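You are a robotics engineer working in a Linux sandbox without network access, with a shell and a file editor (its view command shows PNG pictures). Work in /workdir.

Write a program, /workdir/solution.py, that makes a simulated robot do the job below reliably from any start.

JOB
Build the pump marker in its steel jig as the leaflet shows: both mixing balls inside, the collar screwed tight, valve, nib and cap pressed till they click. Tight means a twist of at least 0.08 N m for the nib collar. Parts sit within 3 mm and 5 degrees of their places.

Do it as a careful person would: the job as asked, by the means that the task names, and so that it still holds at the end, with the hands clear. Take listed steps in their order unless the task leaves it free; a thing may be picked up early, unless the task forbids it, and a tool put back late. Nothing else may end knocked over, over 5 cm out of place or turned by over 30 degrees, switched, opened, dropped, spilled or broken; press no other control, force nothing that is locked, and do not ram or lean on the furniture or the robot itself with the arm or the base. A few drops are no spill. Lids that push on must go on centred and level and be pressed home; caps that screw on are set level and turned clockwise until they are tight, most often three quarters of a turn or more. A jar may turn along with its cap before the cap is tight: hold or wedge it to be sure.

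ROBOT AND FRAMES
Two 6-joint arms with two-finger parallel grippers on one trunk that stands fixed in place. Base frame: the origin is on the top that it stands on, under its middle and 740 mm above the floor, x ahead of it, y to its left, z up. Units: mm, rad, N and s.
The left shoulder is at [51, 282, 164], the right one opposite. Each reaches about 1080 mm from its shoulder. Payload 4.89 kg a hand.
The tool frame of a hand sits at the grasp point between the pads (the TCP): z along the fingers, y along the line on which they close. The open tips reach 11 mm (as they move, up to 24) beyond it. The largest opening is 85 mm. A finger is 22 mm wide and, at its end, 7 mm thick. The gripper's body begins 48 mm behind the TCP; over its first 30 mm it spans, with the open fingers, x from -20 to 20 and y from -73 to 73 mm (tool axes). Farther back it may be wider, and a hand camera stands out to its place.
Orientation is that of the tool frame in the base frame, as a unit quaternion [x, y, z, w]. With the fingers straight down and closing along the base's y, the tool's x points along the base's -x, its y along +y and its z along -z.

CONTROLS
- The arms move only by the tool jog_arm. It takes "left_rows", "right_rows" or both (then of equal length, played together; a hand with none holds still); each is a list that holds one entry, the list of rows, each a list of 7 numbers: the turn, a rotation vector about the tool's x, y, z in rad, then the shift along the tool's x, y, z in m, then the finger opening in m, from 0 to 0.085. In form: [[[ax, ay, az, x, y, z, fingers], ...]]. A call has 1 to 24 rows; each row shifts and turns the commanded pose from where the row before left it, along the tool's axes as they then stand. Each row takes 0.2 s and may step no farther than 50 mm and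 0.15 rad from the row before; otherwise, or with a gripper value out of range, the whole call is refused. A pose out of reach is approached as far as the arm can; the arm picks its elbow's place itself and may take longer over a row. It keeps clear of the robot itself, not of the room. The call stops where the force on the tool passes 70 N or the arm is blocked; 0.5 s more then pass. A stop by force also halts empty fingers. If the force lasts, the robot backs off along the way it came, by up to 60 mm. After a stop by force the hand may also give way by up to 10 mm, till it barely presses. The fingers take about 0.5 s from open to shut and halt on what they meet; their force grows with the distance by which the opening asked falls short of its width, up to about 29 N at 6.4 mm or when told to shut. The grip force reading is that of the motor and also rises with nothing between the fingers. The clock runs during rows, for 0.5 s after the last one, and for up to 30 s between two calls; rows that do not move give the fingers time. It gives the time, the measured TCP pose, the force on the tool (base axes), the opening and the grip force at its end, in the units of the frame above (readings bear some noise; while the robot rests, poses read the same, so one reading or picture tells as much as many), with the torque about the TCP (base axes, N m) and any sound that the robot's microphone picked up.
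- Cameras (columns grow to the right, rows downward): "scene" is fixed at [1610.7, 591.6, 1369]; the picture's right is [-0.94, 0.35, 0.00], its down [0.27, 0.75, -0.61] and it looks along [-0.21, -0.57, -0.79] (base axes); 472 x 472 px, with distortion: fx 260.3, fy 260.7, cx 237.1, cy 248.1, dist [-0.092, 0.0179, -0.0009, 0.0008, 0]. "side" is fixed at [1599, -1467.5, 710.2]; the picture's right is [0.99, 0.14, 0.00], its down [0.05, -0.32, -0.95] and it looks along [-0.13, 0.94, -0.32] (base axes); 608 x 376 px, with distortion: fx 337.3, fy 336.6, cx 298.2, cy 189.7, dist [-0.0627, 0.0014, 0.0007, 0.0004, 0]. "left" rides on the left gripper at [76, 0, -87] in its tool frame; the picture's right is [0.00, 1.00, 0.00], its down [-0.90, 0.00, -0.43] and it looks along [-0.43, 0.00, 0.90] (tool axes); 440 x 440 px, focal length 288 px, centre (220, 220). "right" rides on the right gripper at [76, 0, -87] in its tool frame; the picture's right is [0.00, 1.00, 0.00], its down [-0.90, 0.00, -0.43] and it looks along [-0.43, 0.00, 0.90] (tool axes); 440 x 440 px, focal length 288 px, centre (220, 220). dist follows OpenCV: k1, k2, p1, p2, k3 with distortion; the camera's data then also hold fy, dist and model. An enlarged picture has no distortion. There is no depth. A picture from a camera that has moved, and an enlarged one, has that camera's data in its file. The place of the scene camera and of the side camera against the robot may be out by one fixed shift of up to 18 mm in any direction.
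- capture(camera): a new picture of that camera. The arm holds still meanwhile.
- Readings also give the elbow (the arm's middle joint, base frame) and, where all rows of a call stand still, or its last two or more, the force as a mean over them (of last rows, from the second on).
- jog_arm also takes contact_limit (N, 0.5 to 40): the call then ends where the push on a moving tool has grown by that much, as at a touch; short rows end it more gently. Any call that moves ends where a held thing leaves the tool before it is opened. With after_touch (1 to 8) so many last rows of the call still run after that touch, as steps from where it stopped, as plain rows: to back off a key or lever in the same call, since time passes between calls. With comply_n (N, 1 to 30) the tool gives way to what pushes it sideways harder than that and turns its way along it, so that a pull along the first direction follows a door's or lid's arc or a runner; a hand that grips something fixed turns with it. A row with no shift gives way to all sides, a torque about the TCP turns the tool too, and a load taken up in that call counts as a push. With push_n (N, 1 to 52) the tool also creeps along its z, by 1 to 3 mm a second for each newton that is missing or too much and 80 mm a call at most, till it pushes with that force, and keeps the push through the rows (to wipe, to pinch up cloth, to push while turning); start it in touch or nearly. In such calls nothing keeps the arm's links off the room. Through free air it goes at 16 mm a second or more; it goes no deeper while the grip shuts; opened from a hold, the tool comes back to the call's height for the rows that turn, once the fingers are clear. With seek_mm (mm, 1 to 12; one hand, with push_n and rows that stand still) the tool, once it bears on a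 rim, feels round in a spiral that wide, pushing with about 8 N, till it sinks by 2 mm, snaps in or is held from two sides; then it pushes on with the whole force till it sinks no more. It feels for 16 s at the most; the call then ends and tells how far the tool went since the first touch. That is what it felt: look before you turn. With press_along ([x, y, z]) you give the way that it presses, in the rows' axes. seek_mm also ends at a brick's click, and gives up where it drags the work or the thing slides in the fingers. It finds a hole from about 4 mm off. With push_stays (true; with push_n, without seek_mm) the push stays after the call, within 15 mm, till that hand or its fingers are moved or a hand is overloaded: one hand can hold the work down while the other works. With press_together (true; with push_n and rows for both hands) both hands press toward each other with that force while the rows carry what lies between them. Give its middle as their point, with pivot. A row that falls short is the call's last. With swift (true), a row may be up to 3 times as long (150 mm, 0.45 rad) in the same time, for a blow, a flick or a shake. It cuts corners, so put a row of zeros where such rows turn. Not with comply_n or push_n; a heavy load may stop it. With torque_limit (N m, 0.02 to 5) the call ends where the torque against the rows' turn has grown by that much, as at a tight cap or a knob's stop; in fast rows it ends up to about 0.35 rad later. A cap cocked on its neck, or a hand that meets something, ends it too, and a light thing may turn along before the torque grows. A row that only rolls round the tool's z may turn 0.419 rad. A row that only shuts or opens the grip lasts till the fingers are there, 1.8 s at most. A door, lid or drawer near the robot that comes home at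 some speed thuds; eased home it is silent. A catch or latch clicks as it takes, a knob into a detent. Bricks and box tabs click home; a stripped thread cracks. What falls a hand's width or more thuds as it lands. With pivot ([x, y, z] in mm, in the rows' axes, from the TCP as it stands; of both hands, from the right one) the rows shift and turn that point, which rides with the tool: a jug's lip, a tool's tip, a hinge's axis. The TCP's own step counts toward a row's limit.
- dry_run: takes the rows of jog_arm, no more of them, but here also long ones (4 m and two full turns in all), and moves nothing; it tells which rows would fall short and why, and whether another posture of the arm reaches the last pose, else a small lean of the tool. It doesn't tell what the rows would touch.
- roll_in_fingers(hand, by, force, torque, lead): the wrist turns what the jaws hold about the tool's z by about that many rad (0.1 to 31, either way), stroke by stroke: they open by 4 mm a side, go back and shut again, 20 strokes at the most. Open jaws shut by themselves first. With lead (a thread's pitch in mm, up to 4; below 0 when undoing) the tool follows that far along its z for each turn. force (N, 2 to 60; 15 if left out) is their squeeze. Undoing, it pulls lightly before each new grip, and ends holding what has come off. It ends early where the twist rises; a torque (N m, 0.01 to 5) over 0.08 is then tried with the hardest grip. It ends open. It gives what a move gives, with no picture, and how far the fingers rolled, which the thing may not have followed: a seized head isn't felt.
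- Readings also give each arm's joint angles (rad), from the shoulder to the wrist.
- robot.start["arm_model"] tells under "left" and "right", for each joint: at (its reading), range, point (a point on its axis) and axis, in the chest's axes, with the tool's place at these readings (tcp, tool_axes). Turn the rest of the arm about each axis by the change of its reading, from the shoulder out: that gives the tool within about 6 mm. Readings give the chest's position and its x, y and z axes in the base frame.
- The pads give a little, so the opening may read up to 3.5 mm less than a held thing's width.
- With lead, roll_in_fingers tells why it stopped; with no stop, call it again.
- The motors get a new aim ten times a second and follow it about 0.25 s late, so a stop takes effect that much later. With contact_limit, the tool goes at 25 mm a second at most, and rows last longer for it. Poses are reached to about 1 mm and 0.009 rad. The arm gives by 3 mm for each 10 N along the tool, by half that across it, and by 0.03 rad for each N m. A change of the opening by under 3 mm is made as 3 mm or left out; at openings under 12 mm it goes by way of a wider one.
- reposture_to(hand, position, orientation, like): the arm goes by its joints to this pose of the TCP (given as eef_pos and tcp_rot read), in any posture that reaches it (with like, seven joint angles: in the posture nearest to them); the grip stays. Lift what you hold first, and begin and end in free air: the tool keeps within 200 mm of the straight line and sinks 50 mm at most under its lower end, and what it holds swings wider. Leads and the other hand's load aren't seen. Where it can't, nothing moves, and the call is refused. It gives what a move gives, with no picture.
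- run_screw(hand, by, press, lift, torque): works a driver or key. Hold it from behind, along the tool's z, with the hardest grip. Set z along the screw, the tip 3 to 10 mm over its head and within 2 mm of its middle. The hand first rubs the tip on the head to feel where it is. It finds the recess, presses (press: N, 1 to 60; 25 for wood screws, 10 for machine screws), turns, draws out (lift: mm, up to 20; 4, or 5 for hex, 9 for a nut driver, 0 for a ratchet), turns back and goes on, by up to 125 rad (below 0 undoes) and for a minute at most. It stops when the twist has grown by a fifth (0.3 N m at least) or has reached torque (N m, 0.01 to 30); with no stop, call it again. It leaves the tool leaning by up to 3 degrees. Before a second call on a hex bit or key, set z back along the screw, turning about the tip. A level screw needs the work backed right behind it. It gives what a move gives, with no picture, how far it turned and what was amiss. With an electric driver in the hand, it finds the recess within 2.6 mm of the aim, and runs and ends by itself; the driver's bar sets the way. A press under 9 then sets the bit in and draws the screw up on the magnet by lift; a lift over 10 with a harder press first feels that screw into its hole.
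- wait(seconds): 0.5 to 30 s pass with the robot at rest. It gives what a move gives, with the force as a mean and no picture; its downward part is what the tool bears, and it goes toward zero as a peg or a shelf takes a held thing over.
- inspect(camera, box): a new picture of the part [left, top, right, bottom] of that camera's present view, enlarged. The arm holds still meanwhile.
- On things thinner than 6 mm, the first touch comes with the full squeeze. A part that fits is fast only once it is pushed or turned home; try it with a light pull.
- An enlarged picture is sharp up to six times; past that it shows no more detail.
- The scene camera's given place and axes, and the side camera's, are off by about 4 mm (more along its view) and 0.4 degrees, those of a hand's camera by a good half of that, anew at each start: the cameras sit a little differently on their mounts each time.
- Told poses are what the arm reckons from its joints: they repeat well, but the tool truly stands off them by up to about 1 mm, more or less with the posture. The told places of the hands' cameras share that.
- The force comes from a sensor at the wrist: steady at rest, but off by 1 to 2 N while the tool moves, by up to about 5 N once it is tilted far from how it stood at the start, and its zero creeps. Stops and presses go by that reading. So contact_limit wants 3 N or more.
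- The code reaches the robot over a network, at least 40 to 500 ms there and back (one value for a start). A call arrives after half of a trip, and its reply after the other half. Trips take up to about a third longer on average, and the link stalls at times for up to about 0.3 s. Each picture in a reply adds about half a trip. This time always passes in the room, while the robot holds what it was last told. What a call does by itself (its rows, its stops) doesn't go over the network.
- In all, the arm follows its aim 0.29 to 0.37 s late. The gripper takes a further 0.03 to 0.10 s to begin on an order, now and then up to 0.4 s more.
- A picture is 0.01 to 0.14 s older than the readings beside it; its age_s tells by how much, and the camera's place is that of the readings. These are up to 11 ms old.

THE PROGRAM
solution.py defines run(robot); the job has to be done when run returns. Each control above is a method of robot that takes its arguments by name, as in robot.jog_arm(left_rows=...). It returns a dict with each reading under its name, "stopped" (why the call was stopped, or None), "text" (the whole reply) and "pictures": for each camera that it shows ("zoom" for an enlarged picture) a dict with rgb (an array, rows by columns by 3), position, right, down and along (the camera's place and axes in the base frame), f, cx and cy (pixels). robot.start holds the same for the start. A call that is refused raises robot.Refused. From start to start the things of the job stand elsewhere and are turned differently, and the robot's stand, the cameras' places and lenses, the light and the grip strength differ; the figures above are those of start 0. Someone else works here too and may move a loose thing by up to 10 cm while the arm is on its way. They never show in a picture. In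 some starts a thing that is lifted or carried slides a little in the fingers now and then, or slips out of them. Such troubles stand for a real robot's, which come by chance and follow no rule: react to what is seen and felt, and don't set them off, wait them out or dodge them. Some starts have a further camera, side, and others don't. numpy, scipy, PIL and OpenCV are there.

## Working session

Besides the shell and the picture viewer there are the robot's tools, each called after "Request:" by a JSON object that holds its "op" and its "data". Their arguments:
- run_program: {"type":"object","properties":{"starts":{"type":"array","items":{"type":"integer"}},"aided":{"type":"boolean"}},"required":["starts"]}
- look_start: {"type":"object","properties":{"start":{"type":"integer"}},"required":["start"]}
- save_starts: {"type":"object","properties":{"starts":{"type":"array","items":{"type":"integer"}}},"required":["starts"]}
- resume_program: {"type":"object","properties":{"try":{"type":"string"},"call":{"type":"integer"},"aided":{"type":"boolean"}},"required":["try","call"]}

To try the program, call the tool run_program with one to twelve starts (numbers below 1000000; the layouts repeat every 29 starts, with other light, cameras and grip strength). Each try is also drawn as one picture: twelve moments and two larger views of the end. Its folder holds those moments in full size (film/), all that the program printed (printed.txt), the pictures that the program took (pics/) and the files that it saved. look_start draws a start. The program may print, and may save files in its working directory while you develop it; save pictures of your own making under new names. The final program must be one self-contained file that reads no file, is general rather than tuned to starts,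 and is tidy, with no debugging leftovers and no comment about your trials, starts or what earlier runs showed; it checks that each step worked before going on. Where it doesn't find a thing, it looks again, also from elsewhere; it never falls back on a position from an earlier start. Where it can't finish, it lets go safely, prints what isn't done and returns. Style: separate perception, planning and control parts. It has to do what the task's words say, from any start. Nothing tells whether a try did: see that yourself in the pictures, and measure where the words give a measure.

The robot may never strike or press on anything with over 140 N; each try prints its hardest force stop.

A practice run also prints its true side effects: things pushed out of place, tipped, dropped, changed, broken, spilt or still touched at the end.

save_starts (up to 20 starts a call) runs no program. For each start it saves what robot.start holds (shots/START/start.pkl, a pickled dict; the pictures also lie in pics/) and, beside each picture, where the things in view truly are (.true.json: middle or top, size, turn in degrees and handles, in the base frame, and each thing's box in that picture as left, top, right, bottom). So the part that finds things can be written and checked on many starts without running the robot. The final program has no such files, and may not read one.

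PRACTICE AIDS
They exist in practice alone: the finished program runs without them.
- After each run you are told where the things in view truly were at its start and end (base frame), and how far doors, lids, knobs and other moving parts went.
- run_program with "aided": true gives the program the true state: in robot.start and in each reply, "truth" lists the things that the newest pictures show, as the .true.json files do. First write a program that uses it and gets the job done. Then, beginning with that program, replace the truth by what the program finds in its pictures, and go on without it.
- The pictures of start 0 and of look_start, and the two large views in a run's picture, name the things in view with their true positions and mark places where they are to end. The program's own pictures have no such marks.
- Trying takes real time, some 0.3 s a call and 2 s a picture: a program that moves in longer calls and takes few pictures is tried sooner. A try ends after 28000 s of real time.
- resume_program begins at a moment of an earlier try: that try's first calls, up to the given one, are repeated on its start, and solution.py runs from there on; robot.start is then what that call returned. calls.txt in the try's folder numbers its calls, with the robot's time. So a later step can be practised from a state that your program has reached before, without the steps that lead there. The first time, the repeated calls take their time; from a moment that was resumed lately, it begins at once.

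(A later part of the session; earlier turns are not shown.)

View /workdir/v/a.png

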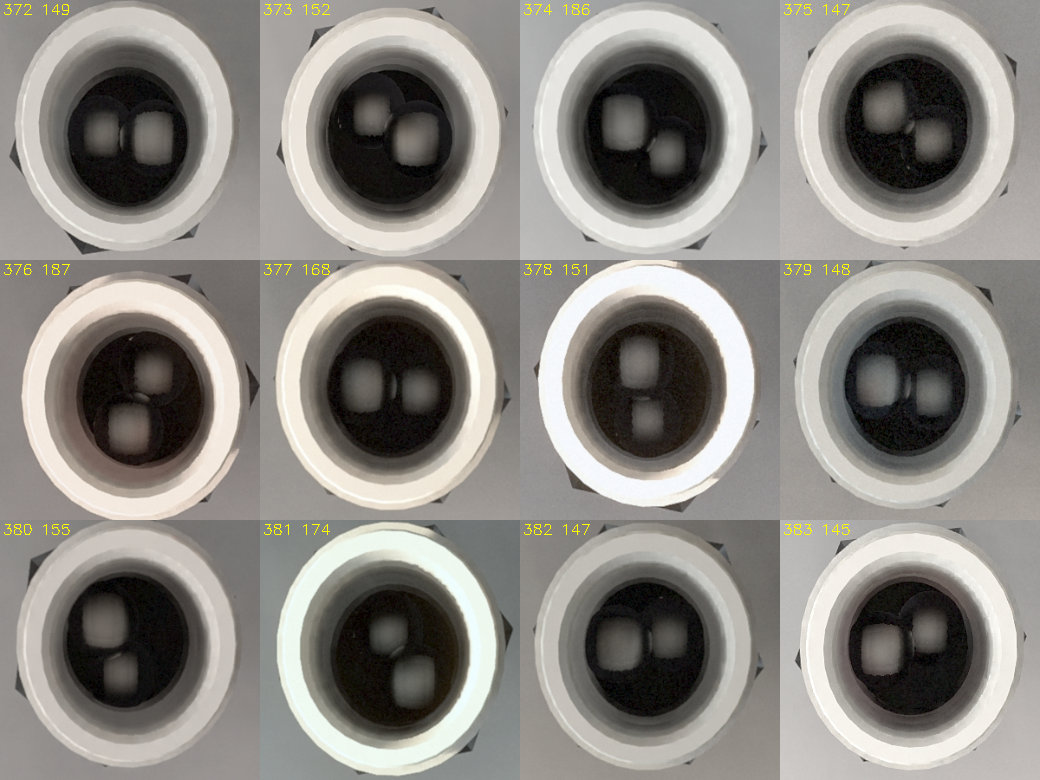

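View /workdir/runs/076_start377/film.png

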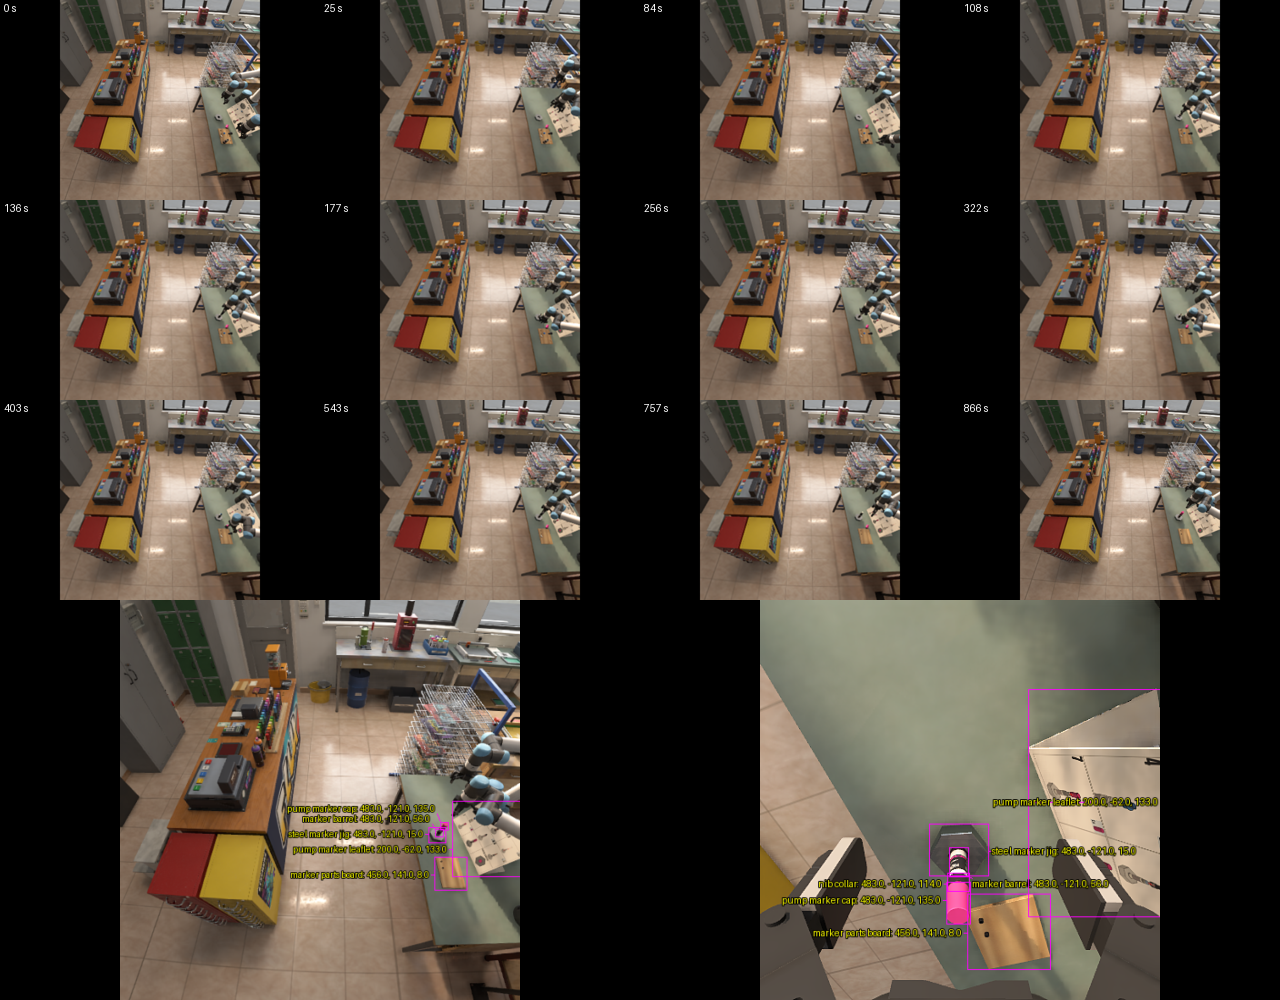

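```bash
cd /workdir && cat src/60_job*; ls runs/076_start377/film; ls runs/076_start377/pics | wc -l
```

```text
# ======================================================================================================
# The job
# ======================================================================================================

@dataclass(frozen=True)
class Step:
    """One part of the marker. Heights are those of its foot over the bench."""
    shape: Shape
    words: str
    entered: float      # under this it is guided by the part below
    rest: float         # here it comes to rest by itself
    home: float         # here it sits in the finished marker
    early: float        # it may be let go this far over its rest
    fixing: str = ""


STEPS = [Step(BARREL, "barrel in the jig", 20.0, 6.0, 6.0, 8.0),
         Step(BALL, "first ball in the barrel", 108.0, 101.0, 10.0, 6.0),
         Step(BALL, "second ball in the barrel", 108.0, 101.0, 20.0, 6.0),
         Step(VALVE, "valve pressed in", 104.4, 99.0, 92.8, 3.0, "press"),
         Step(COLLAR, "collar screwed tight", 101.5, 97.6, 91.5, 3.0, "screw"),
         Step(NIB, "nib pressed in", 126.5, 122.0, 120.8, 3.0, "press"),
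         Step(CAP, "cap pressed on", 125.0, 111.5, 110.5, 8.0, "press")]

ATTEMPTS = 9
WORKING_OPENING = 45.0
WEDGING_PUSH = 10.0
HARDEST_PRESS = 55.0
THREAD_PITCH = 3.0
TIGHT_TWIST = 0.16


class Builder:
    """Puts the marker together, step by step."""

    def __init__(self, robot):
        self.robot, self.world = robot, World()
        self.arm = Arm(robot, self.world)
        self.scout = Scout(robot, self.arm, self.world)
        self.brought = None         # the step whose part was last known to be at the stack
        self.balls_let_in = 0

    def seat(self, step, foot):
        """The pose of the step's part on the stack's axis, with its foot at this height."""
        return self.world.stack[0].pose @ shift(z=foot + (step.shape.length - JIG.length) / 2)

    def goal(self, step):
        return Goal(self.seat(step, step.rest), step.early)

    def height(self, point):
        return point[2] - self.world.stack[0].foot[2]

    def load_height(self):
        return self.height(self.arm.carried().foot)

    def off_axis(self, point):
        return float(np.linalg.norm((point - self.world.stack[0].position)[:2]))

    def take(self, part, grasp, goal):
        """Closes in on a part, looking on the way whether it is still there, and sets off with it toward the goal."""
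        start, *stations, last = [inverse(part.pose) @ pose for pose in grasp.way_in()]
        LOG("  take", part.shape.name, grasp.pose[:3, 3], grasp.pose[:3, 2], grasp.pose[:3, 0], grasp.width, grasp.opening, grasp.cramped)  #DEV
        try:
            self.arm.grip(grasp.opening)
            self.arm.go(part.pose @ start)
            self.scout.track(part)
            for station in stations + [last, last]:
                if self.arm.move([part.pose @ station], step=5, feel=5):
                    if apart(self.arm.pose, part.pose @ last)[0] > 3:
                        raise Trouble(f"the hand met something on its way to the {part.shape.name}")
                    self.arm.move([self.arm.aim @ shift(z=-1.5)])
                    self.scout.track(part)
                    break
                if self.scout.track(part) < 1.5 and station is last:
                    break
            self.arm.grasp(part, grasp)
        except Trouble:
            self.world.failed_grasps.append(grasp.pose)
            self.arm.withdraw()
            self.world.forget(part)
            raise
        way = plan_lift(self.world, replace(grasp, pose=self.arm.aim), self.arm.load_points(), goal.pose[:3, 3])
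        LOG("  lift", [p[:3, 3].round().tolist() for p in way])  #DEV
        self.arm.move(way, step=15)

    def lay_down(self, rest=None):
        """Puts the held part down, at the given Goal if the hand can."""
        load, width = self.arm.load, self.arm.load_width
        release = rest and plan_release(self.world, load.shape, load.pose, width, [rest])
        release = release or plan_set_down(self.world, load, width)
        LOG("  lay", release.pose[:3, 3], release.pose[:3, 2])  #DEV
        self.arm.go(raised(release.pose, 30))
        self.arm.move([raised(release.pose, -2)], step=2, feel=4)
        self.world.things.append(self.arm.let_go(release.opening))
        self.brought = None

    def secure(self, step):
        """Lays the step's part down in a safe place if it teeters."""
        part = self.scout.locate(step.shape)
        self.scout.look_round(part)
        plan = teeters(part, self.world.one(BOARD)) and plan_regrasp(self.world, part, [self.goal(step)])
        if plan:
            self.take(part, *plan)
            self.lay_down(plan[1])

    def fetch(self, step):
        """Gets the step's part into the hand so that it can be put on the stack; lays it down anew if need be."""
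        if self.arm.load is not None:
            return
        self.brought = None
        for _ in range(4):
            part = self.scout.locate(step.shape)
            self.scout.look_round(part)
            plan = plan_fetch(self.world, part, self.goal(step))
            if plan is None:
                self.world.forget(part)
                break
            grasp, rest = plan
            self.take(part, grasp, rest or self.goal(step))
            if rest is None:
                return
            self.lay_down(rest)
        raise Trouble(f"the {step.shape.name} lies where the fingers can't take it")

    def choose_release(self, step, extra_cost):
        """How to leave the held part on the stack."""
        load, width = self.arm.load, self.arm.load_width
        release = plan_release(self.world, load.shape, load.pose, width, [self.goal(step)], (), extra_cost)
        if release is None:
            raise Trouble(f"the {load.shape.name} sits badly in the fingers")
        return release

    def hover(self, release, gap):
        """The pose over a release at which the held part's foot is `gap` over the stack."""
        foot = Thing(self.arm.load.shape, release.pose @ self.arm.load.pose).foot[2]
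        return raised(release.pose, self.world.stack_top() + gap - foot)

    def line_up(self, step):
        """Brings the held part right over the stack, first from high enough for a part that has slid down.

        Gives the release that lies straight below.
        """
        arm, close = self.arm, False
        release = self.choose_release(step, lambda pose: blindness(self.world, pose, arm.load, arm.load_width))
        arm.go(self.hover(release, 40))
        for _ in range(7):
            self.scout.measure_load()
            part = arm.carried()
            LOG("   line", (part.foot - self.world.stack[0].position)[:2], part.foot[2], np.degrees(part.axis[:2]), TRUTH(self, part))  #DEV
            release = self.choose_release(step, lambda pose: 4 * apart(arm.aim, pose)[1])
            upright = step.shape is BALL or angle_between(part.axis, UP) < 0.025
            if close and upright and self.off_axis(part.foot) < 0.9 and apart(arm.aim, release.pose)[1] < 0.1:
                break
            if part.foot[2] < self.world.stack_top() + 2:
                arm.move([raised(arm.aim, self.world.stack_top() + 6 - part.foot[2])], step=10)
            close = min(map(arm.room, straight(arm.aim, self.hover(release, 6)))) > -ARM_GAP
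            if not close:
                LOG("   far turn", apart(arm.aim, release.pose)[1])  #DEV
                arm.go(self.hover(release, 40))
            elif arm.move([self.hover(release, 6)], step=10, feel=6):
                close = False
                arm.move([raised(arm.aim, 25)], step=10)
        if not close:
            raise Trouble(f"the {step.shape.name} can't be lined up with the stack")
        return release

    def feel_for_socket(self):
        """Turns the six-sided barrel to and fro while it is pushed on the socket's rim, till it sinks in."""
        arm, jig = self.arm, self.world.stack[0].pose
        for angle in [0.04] * 5 + [-0.04] * 10:
            if arm.pose[2, 3] - arm.aim[2, 3] < 1.5:
                return
            arm.jog([inverse(arm.aim) @ jig @ spin(angle) @ inverse(jig) @ arm.aim])
            LOG("   feel", angle, arm.pose[2, 3], arm.aim[2, 3], arm.force)  #DEV

    def wedge_in(self, step):
        """Pushes the held valve into the barrel's narrow mouth till it sticks there by itself."""
        zero = self.arm.force[2]
        for _ in range(8):
            if self.load_height() < step.rest + 0.5 or self.arm.force[2] - zero > WEDGING_PUSH:
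                break
            self.arm.push(1.5)
            LOG("   wedge", self.load_height(), self.arm.force - [0, 0, zero], TRUTH(self, self.arm.carried()))  #DEV
        self.arm.relax()

    def insert(self, step, release):
        """Lowers the held part till it rests; tells whether it went in. If it met a rim, it is lifted again."""
        over = self.hover(release, 3)
        self.arm.move([over], step=2, feel=4)
        touched = self.arm.move([raised(release.pose, 0 if step.shape is BALL else -2)], step=1.5, feel=4)
        LOG("   down", touched, self.arm.carried().foot - self.world.stack[0].position * [1, 1, 0], self.arm.force, TRUTH(self, self.arm.carried()))  #DEV
        if touched and self.load_height() > step.entered:
            self.arm.push(3)
            if step.shape.six_sided:
                self.feel_for_socket()
            self.arm.relax()
            LOG("   pushed", self.arm.carried().foot[2], self.arm.force)  #DEV
            if self.load_height() > step.entered:
                self.arm.move([raised(self.arm.aim, release.pose[2, 3] - 2 - self.arm.aim[2, 3])], step=1.5, feel=4)
                LOG("   down again", self.arm.carried().foot[2], self.arm.force)  #DEV
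        if step.shape is VALVE:
            self.wedge_in(step)
        entered = self.load_height() <= step.entered
        if not entered:
            self.arm.move([raised(over, 10)], step=5)
        return entered

    def place(self, step):
        """Leaves the held part on the stack; gives it as it was left."""
        self.brought, self.arm.heard = step, ""
        for _ in range(3):
            self.scout.watch_stack()
            release = self.line_up(step)
            if self.insert(step, release):
                return self.arm.let_go(release.opening)
        raise Trouble(f"the {step.shape.name} does not go into its place")

    def stand_over(self, height, opening):
        """Brings the fingers, straight down and this far open, to a height over the stack."""
        pose = upright_pose(self.world, self.world.stack[0].position * [1, 1, 0] + UP * height, opening)
        if pose is None:
            raise Trouble("there is no room for the hand over the jig")
        self.arm.go(pose)
        self.arm.grip(opening)

    def inspect_top(self, step, foot, highest):
        """Tells whether the step's part sits straight on the stack, with its foot at most so high; then it joins it."""
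        for known in [thing for thing in self.world.things if thing.shape is step.shape]:
            self.world.forget(known)
        expected = Thing(step.shape, self.seat(step, foot))
        self.world.things.append(expected)
        self.stand_over(expected.top[2] + 38, WORKING_OPENING)
        self.world.forget(expected)
        part = self.scout.measure_top(expected)
        if part is None or self.height(part.foot) < step.home - 3:
            return False
        LOG("  top", step.shape.name, part.foot - self.world.stack[0].position * [1, 1, 0], np.degrees(part.axis[:2]), part.score, TRUTH(self, part))  #DEV
        self.world.things.append(part)
        if self.off_axis(part.foot) < 1.8 and angle_between(part.axis, UP) < 0.12 and self.height(part.foot) <= highest:
            self.world.stack.append(part)
        return part in self.world.stack

    def press(self, step):
        """Presses the stack's top part with the shut fingertips till it clicks."""
        arm, part = self.arm, self.world.stack[-1]
        arm.grip(0)
        above, zero = arm.aim, arm.force[2]
        onto = frame(above[:3, :3], part.top + UP * tip_depth(0))
        arm.move([raised(onto, 5)], step=5, feel=4)
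        if not arm.move([raised(onto, step.home - self.height(part.foot) - 5)], step=1.5, feel=4):
            arm.move([above])
            raise Trouble(f"the fingertips did not meet the {step.shape.name}")
        while "snap" not in arm.heard and arm.force[2] - zero < HARDEST_PRESS and apart(arm.aim, onto)[0] < 45:
            arm.push(1.5)
            LOG("    press", arm.pose[2, 3] - tip_depth(0), arm.force[2] - zero)  #DEV
        arm.push(1.5)
        foot = self.height(arm.pose[:3, 3]) - tip_depth(0) - step.shape.length
        LOG("  pressed", foot, step.home, arm.heard, arm.force[2] - zero)  #DEV
        arm.move([above], step=10)
        if foot > step.home + (2.5 if "snap" in arm.heard else 0.7):
            raise Trouble(f"the {step.shape.name} did not click home")

    @contextlib.contextmanager
    def fingers_round(self, part):
        """Has the open fingers round the neck of a part on the stack, and lifts them off again afterwards."""
        low, _, radius = part.shape.holds[-1]
        round_it = frame(self.arm.aim[:3, :3], part.foot + UP * (low + 5 + tip_depth(2 * radius)))
        if self.arm.move([raised(round_it, 28), round_it], step=5, feel=5):
            raise Trouble(f"the fingers did not get round the {part.shape.name}")
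        yield
        self.arm.grip(WORKING_OPENING)
        self.arm.move([raised(self.arm.aim, 45)], step=10)

    def screw(self, step):
        """Screws the stack's top part on and tries the twist. If it binds before it is down, it is undone again."""
        arm, turned, tight = self.arm, 0.0, False
        with self.fingers_round(self.world.stack[-1]):
            while not tight and turned < 25:
                rolled, resisted = arm.roll(6.0, THREAD_PITCH, 0.12)
                turned += max(rolled, 1.0)
                LOG("   rolled", rolled, resisted, arm.pose[:3, 3], arm.force, arm.torque)  #DEV
                if resisted:
                    opening = arm.opening
                    arm.grip(0)
                    tight = arm.twist(TIGHT_TWIST)
                    arm.relax()
                    arm.grip(opening)
        down = self.inspect_top(step, step.home, step.home + 2.5)
        if tight and not down and self.world.one(step.shape) is not None:
            with self.fingers_round(self.world.one(step.shape)):
                arm.roll(-turned - 2, -THREAD_PITCH, 2 * TIGHT_TWIST)
        if not (tight and down):
            raise Trouble(f"the {step.shape.name} is not screwed tight")

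    def drop_ball(self, step):
        """Lets a ball into the barrel. It must then be seen inside, or else lie nowhere on the bench."""
        needed = sum(earlier.shape is BALL for earlier in STEPS[:STEPS.index(step) + 1])
        if self.brought is step and self.arm.load is None and self.scout.balls_inside() >= needed:
            return
        try:
            self.fetch(step)
        except Missing:
            if max(self.balls_let_in, self.scout.balls_inside()) >= needed:
                return
            raise
        self.place(step)
        self.balls_let_in += 1
        if self.scout.balls_inside() < needed:
            raise Trouble("the ball is not to be seen in the barrel")

    def mount(self, step):
        """Sets a part on the stack, unless it already sits there, and fixes it."""
        if not (self.brought is step and self.arm.load is None and self.inspect_top(step, step.rest, step.entered)):
            self.fetch(step)
            foot = self.height(self.place(step).foot)
            if not self.inspect_top(step, min(foot, step.rest + 1), step.entered):
                raise Trouble(f"the {step.shape.name} does not sit straight on the stack")
        if step.fixing:
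            getattr(self, step.fixing)(step)
        self.world.stack[-1].pose = self.seat(step, step.home)

    def free_hand(self):
        """Puts down what the hand holds and gets clear of the things."""
        if self.arm.load is not None:
            with contextlib.suppress(Trouble):
                self.lay_down()
        self.arm.withdraw()

    def persist(self, action, *arguments):
        """Tries an action again and again till it works; a vain search of the whole bench counts threefold."""
        attempts, at_stack = 0, False
        while True:
            try:
                if at_stack:
                    self.scout.find_stack()
                return action(*arguments)
            except (Trouble, self.robot.Refused) as trouble:
                LOG("TROUBLE", str(trouble), TRUTH(self))  #DEV
                at_stack = self.brought is not None
                self.free_hand()
                attempts += 3 if isinstance(trouble, Missing) else 1
                if attempts >= ATTEMPTS:
                    raise
                print(f"Trying again, because {trouble}.")

    def build(self, steps):
        """Does the steps in their order, and takes each one that is done off the list."""
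        self.persist(self.scout.begin, [step.shape for step in steps])
        for step in steps:
            if any(teeters(part, self.world.one(BOARD)) for part in self.world.loose(step.shape)):
                self.persist(self.secure, step)
        while steps:
            LOG("STEP", steps[0].words, self.arm.reply["time"], NOW())  #DEV
            self.persist(self.drop_ball if steps[0].shape is BALL else self.mount, steps[0])
            if steps[0].shape is BALL:
                self.scout.wanted.remove(BALL)
            steps.pop(0)


def run(robot):
    builder, steps = Builder(robot), list(STEPS)
    try:
        builder.build(steps)
    except (Trouble, robot.Refused) as trouble:
        print(f"Stopped, because {trouble}. Not done: {', '.join(step.words for step in steps)}.")
    else:
        print("The marker is built.")
    finally:
        builder.free_hand()
    LOG("END", builder.arm.reply["time"], NOW())  #DEV
00_0s.png
01_25s.png
02_84s.png
03_108s.png
04_136s.png
05_177s.png
06_256s.png
07_322s.png
08_403s.png
09_543s.png
10_757s.png
11_866s.png
276
```

```bash
cd /workdir && ls src; cat trace.py | head -40
```

```text
00_base.py
10_shapes.py
20_fit.py
22_search.py
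24_survey.py
26_calibrate.py
28_measure.py
40_arm.py
45_grasp.py
47_regrasp.py
48_looks.py
50_control.py
55_camera.py
57_scout.py
60_job.py
# trace.py run x y z radius [first last] : crops round a point from every picture that shows it
import sys,glob,json,cv2,numpy as np
d=sys.argv[1]; P=np.array(list(map(float,sys.argv[2:5]))); R=float(sys.argv[5]); lo,hi=(int(sys.argv[6]),int(sys.argv[7])) if len(sys.argv)>7 else (0,9999); ims=[]
for f in sorted(glob.glob(d+'/pics/*.json')):
    if 'true' in f: continue
    n=int(f.split('/')[-1].split('_')[0])
    if not lo<=n<=hi: continue
    c=json.load(open(f)); c=c.get('camera',c) if isinstance(c.get('camera'),dict) else c
    q=P-np.array(c['position']); x,y,z=(q@np.array(c[k]) for k in ('right','down','along'))
    if z<50: continue
    im=cv2.imread(f[:-5]+'.png'); u,v=c['cx']+c['f']*x/z,c['cy']+c['f']*y/z
    if not(5<u<im.shape[1]-5 and 5<v<im.shape[0]-5): continue
    s=50/(c['f']*R/z); im=cv2.warpAffine(im,np.array([[s,0,50-s*u],[0,s,50-s*v]]),(100,100)); cv2.putText(im,str(n),(1,10),0,.38,(0,255,255),1); ims.append(im)
while len(ims)%12: ims.append(np.zeros((100,100,3),np.uint8))
cv2.imwrite('v/a.png',np.vstack([np.hstack(ims[k:k+12]) for k in range(0,len(ims),12)])); print(len(ims))
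```

```bash
cd /workdir && python3 trace.py runs/076_start377 430 70 10 120 && cp v/a.png v/b.png && python3 trace.py runs/076_start374 490 102 14 45 && cp v/a.png v/c.png && python3 trace.py runs/076_start374 492 272 14 45 && cp v/a.png v/d.png
```

```text
24
36
36
```

View /workdir/v/b.png

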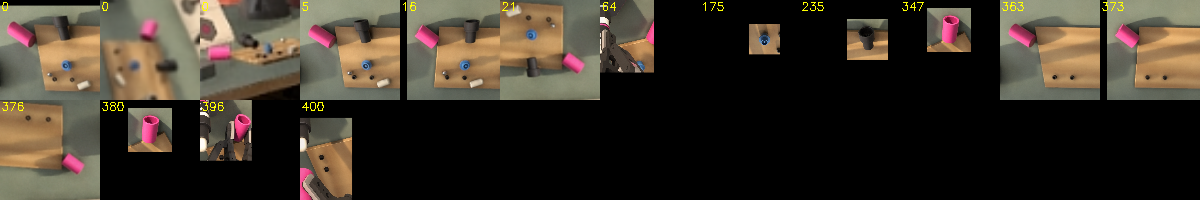

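View /workdir/v/c.png

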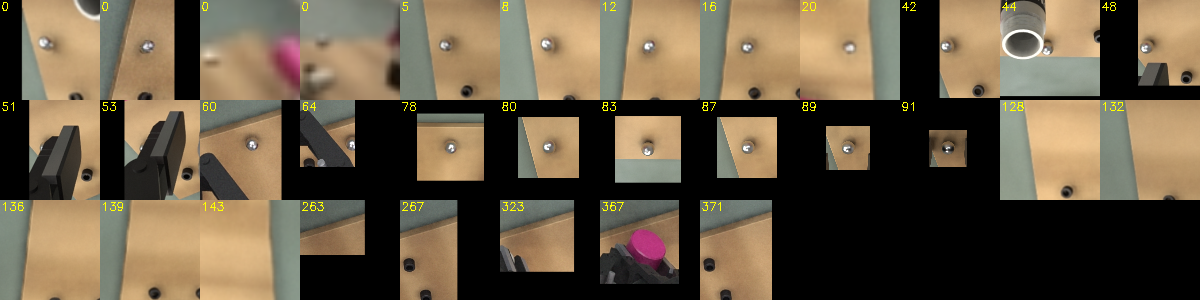

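```bash
cd /workdir && cat > t36.py <<'EOF'
import sys,glob,json,cv2,numpy as np
d,lo,hi,out=sys.argv[1],int(sys.argv[2]),int(sys.argv[3]),sys.argv[4]; ims=[]
for f in sorted(glob.glob(d+'/pics/*.png')):
    n=int(f.split('/')[-1].split('_')[0])
    if not lo<=n<=hi: continue
    if not ('zoom' in f or 'left' in f or 'right' in f): continue
    im=cv2.resize(cv2.imread(f),(200,200)); cv2.putText(im,f.split('/')[-1][:-4],(1,12),0,.45,(0,255,255),1); ims.append(im)
while len(ims)%7: ims.append(np.zeros((200,200,3),np.uint8))
cv2.imwrite(out,np.vstack([np.hstack(ims[k:k+7]) for k in range(0,len(ims),7)])); print(len(ims))
EOF
python3 t36.py runs/076_start377 335 398 v/b.png; python3 t36.py runs/076_start374 100 165 v/c.png
```

```text
21
28
```

View /workdir/v/b.png

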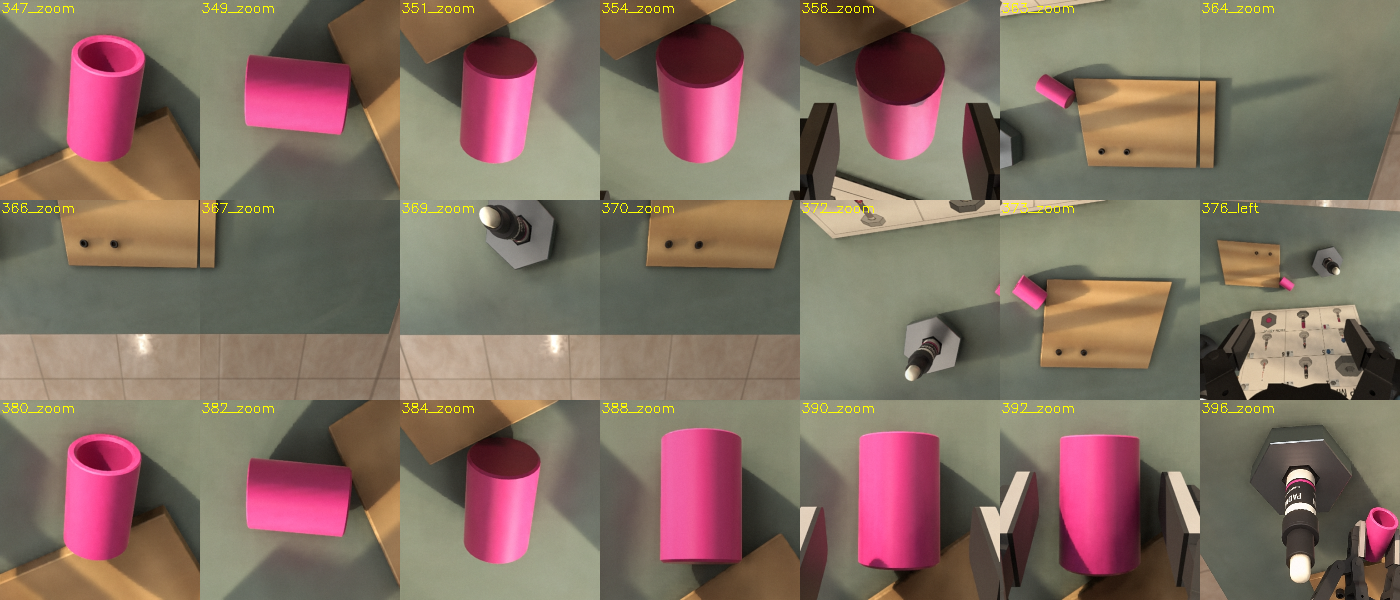

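View /workdir/v/c.png

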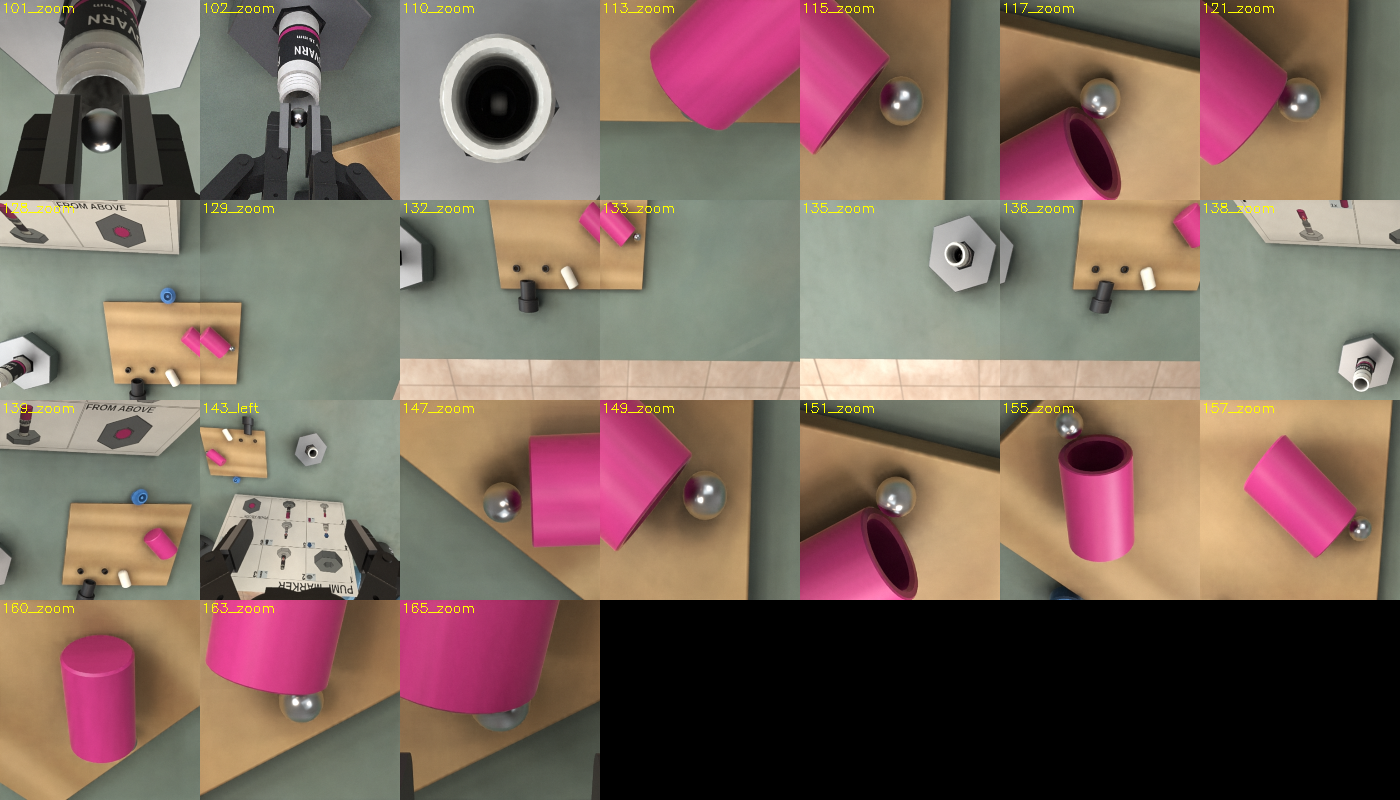

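```bash
cd /workdir && python3 t36.py runs/076_start377 205 240 v/b.png; python3 t36.py runs/076_start378 290 345 v/c.png; cmp solution.py runs/076_start383/solution.py && echo "same as run"; grep -n -i -E "DEV|LOG\(|truth|open\(|pickle|imwrite|trial|earlier run|debug|start [0-9]" solution.py; grep -n "^import\|^from\|print(" solution.py; grep -n -A1 "^# =====" solution.py | grep -v "=====" | grep "#"
```

```text
7
21
same as run
271:        gap, eye = 1.25 ** round(math.log(gap, 1.25)), np.linalg.solve(self.warp, eye)
498:            smooth = cv2.GaussianBlur(np.log(self.rgb.astype(np.float32) + 25), (0, 0), blur)
606:    red, green, blue = np.moveaxis(np.log(cv2.GaussianBlur(rgb.astype(np.float32), (0, 0), 0.6) + 8), -1, 0)
621:    light = cv2.GaussianBlur(np.log(view.rgb[..., 2].astype(np.float32) + 8), (0, 0), 1.0 / cell)
1066:    light = np.log(cv2.GaussianBlur(view.rgb.astype(np.float32).mean(axis=2), (0, 0), 0.8 * scale) + 8)
9:import collections
10:import contextlib
11:import copy
12:import functools
13:import itertools
14:import math
15:from dataclasses import dataclass, replace
17:import cv2
18:import numpy as np
19:from scipy import ndimage
20:from scipy.spatial.transform import Rotation
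2432:                print(f"Trying again, because {trouble}.")
2452:        print(f"Stopped, because {trouble}. Not done: {', '.join(step.words for step in steps)}.")
2454:        print("The marker is built.")
24-# Geometry
136-# Models of the things
412-# Perception
1075-# Planning
1706-# Control
2105-# The job
```

View /workdir/v/b.png

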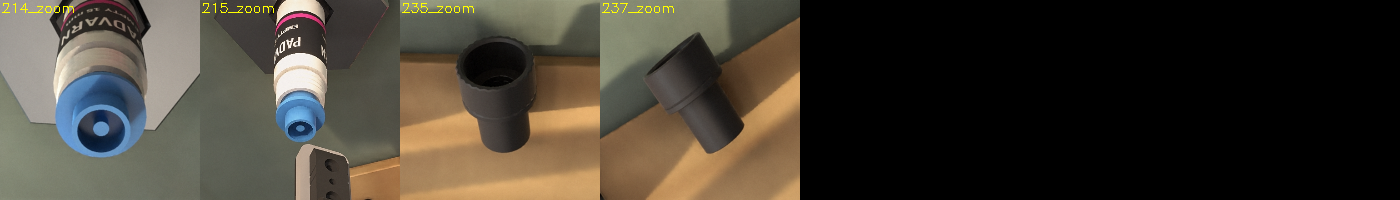

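View /workdir/v/c.png

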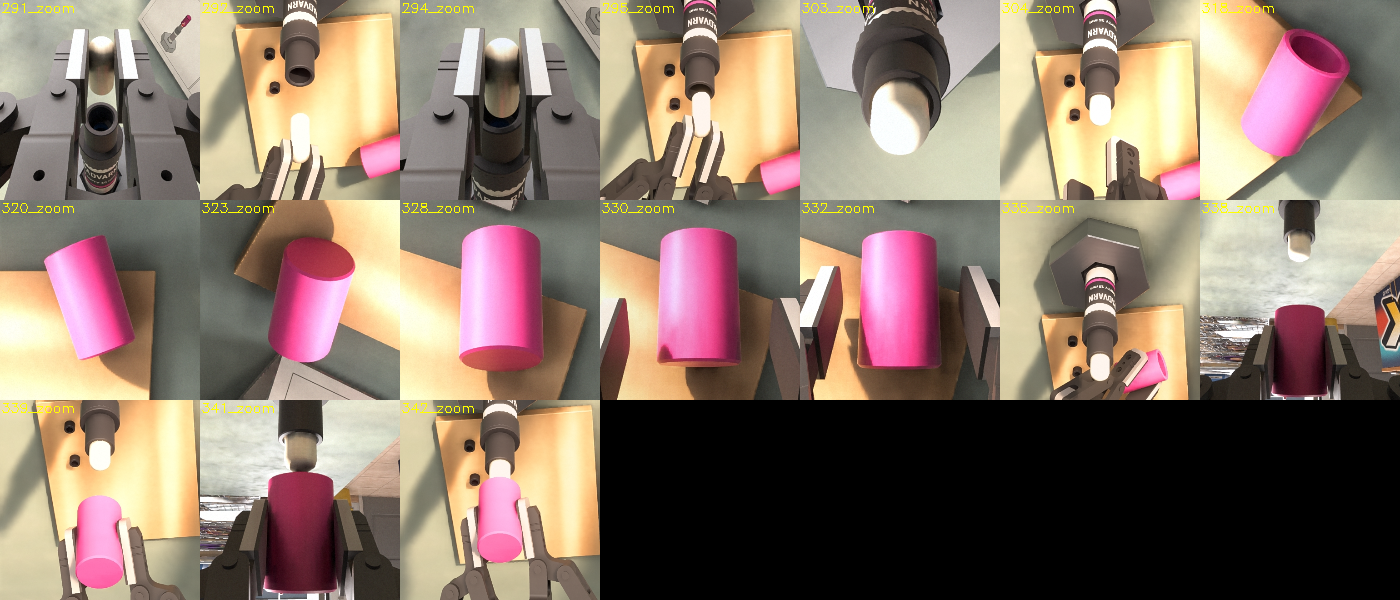

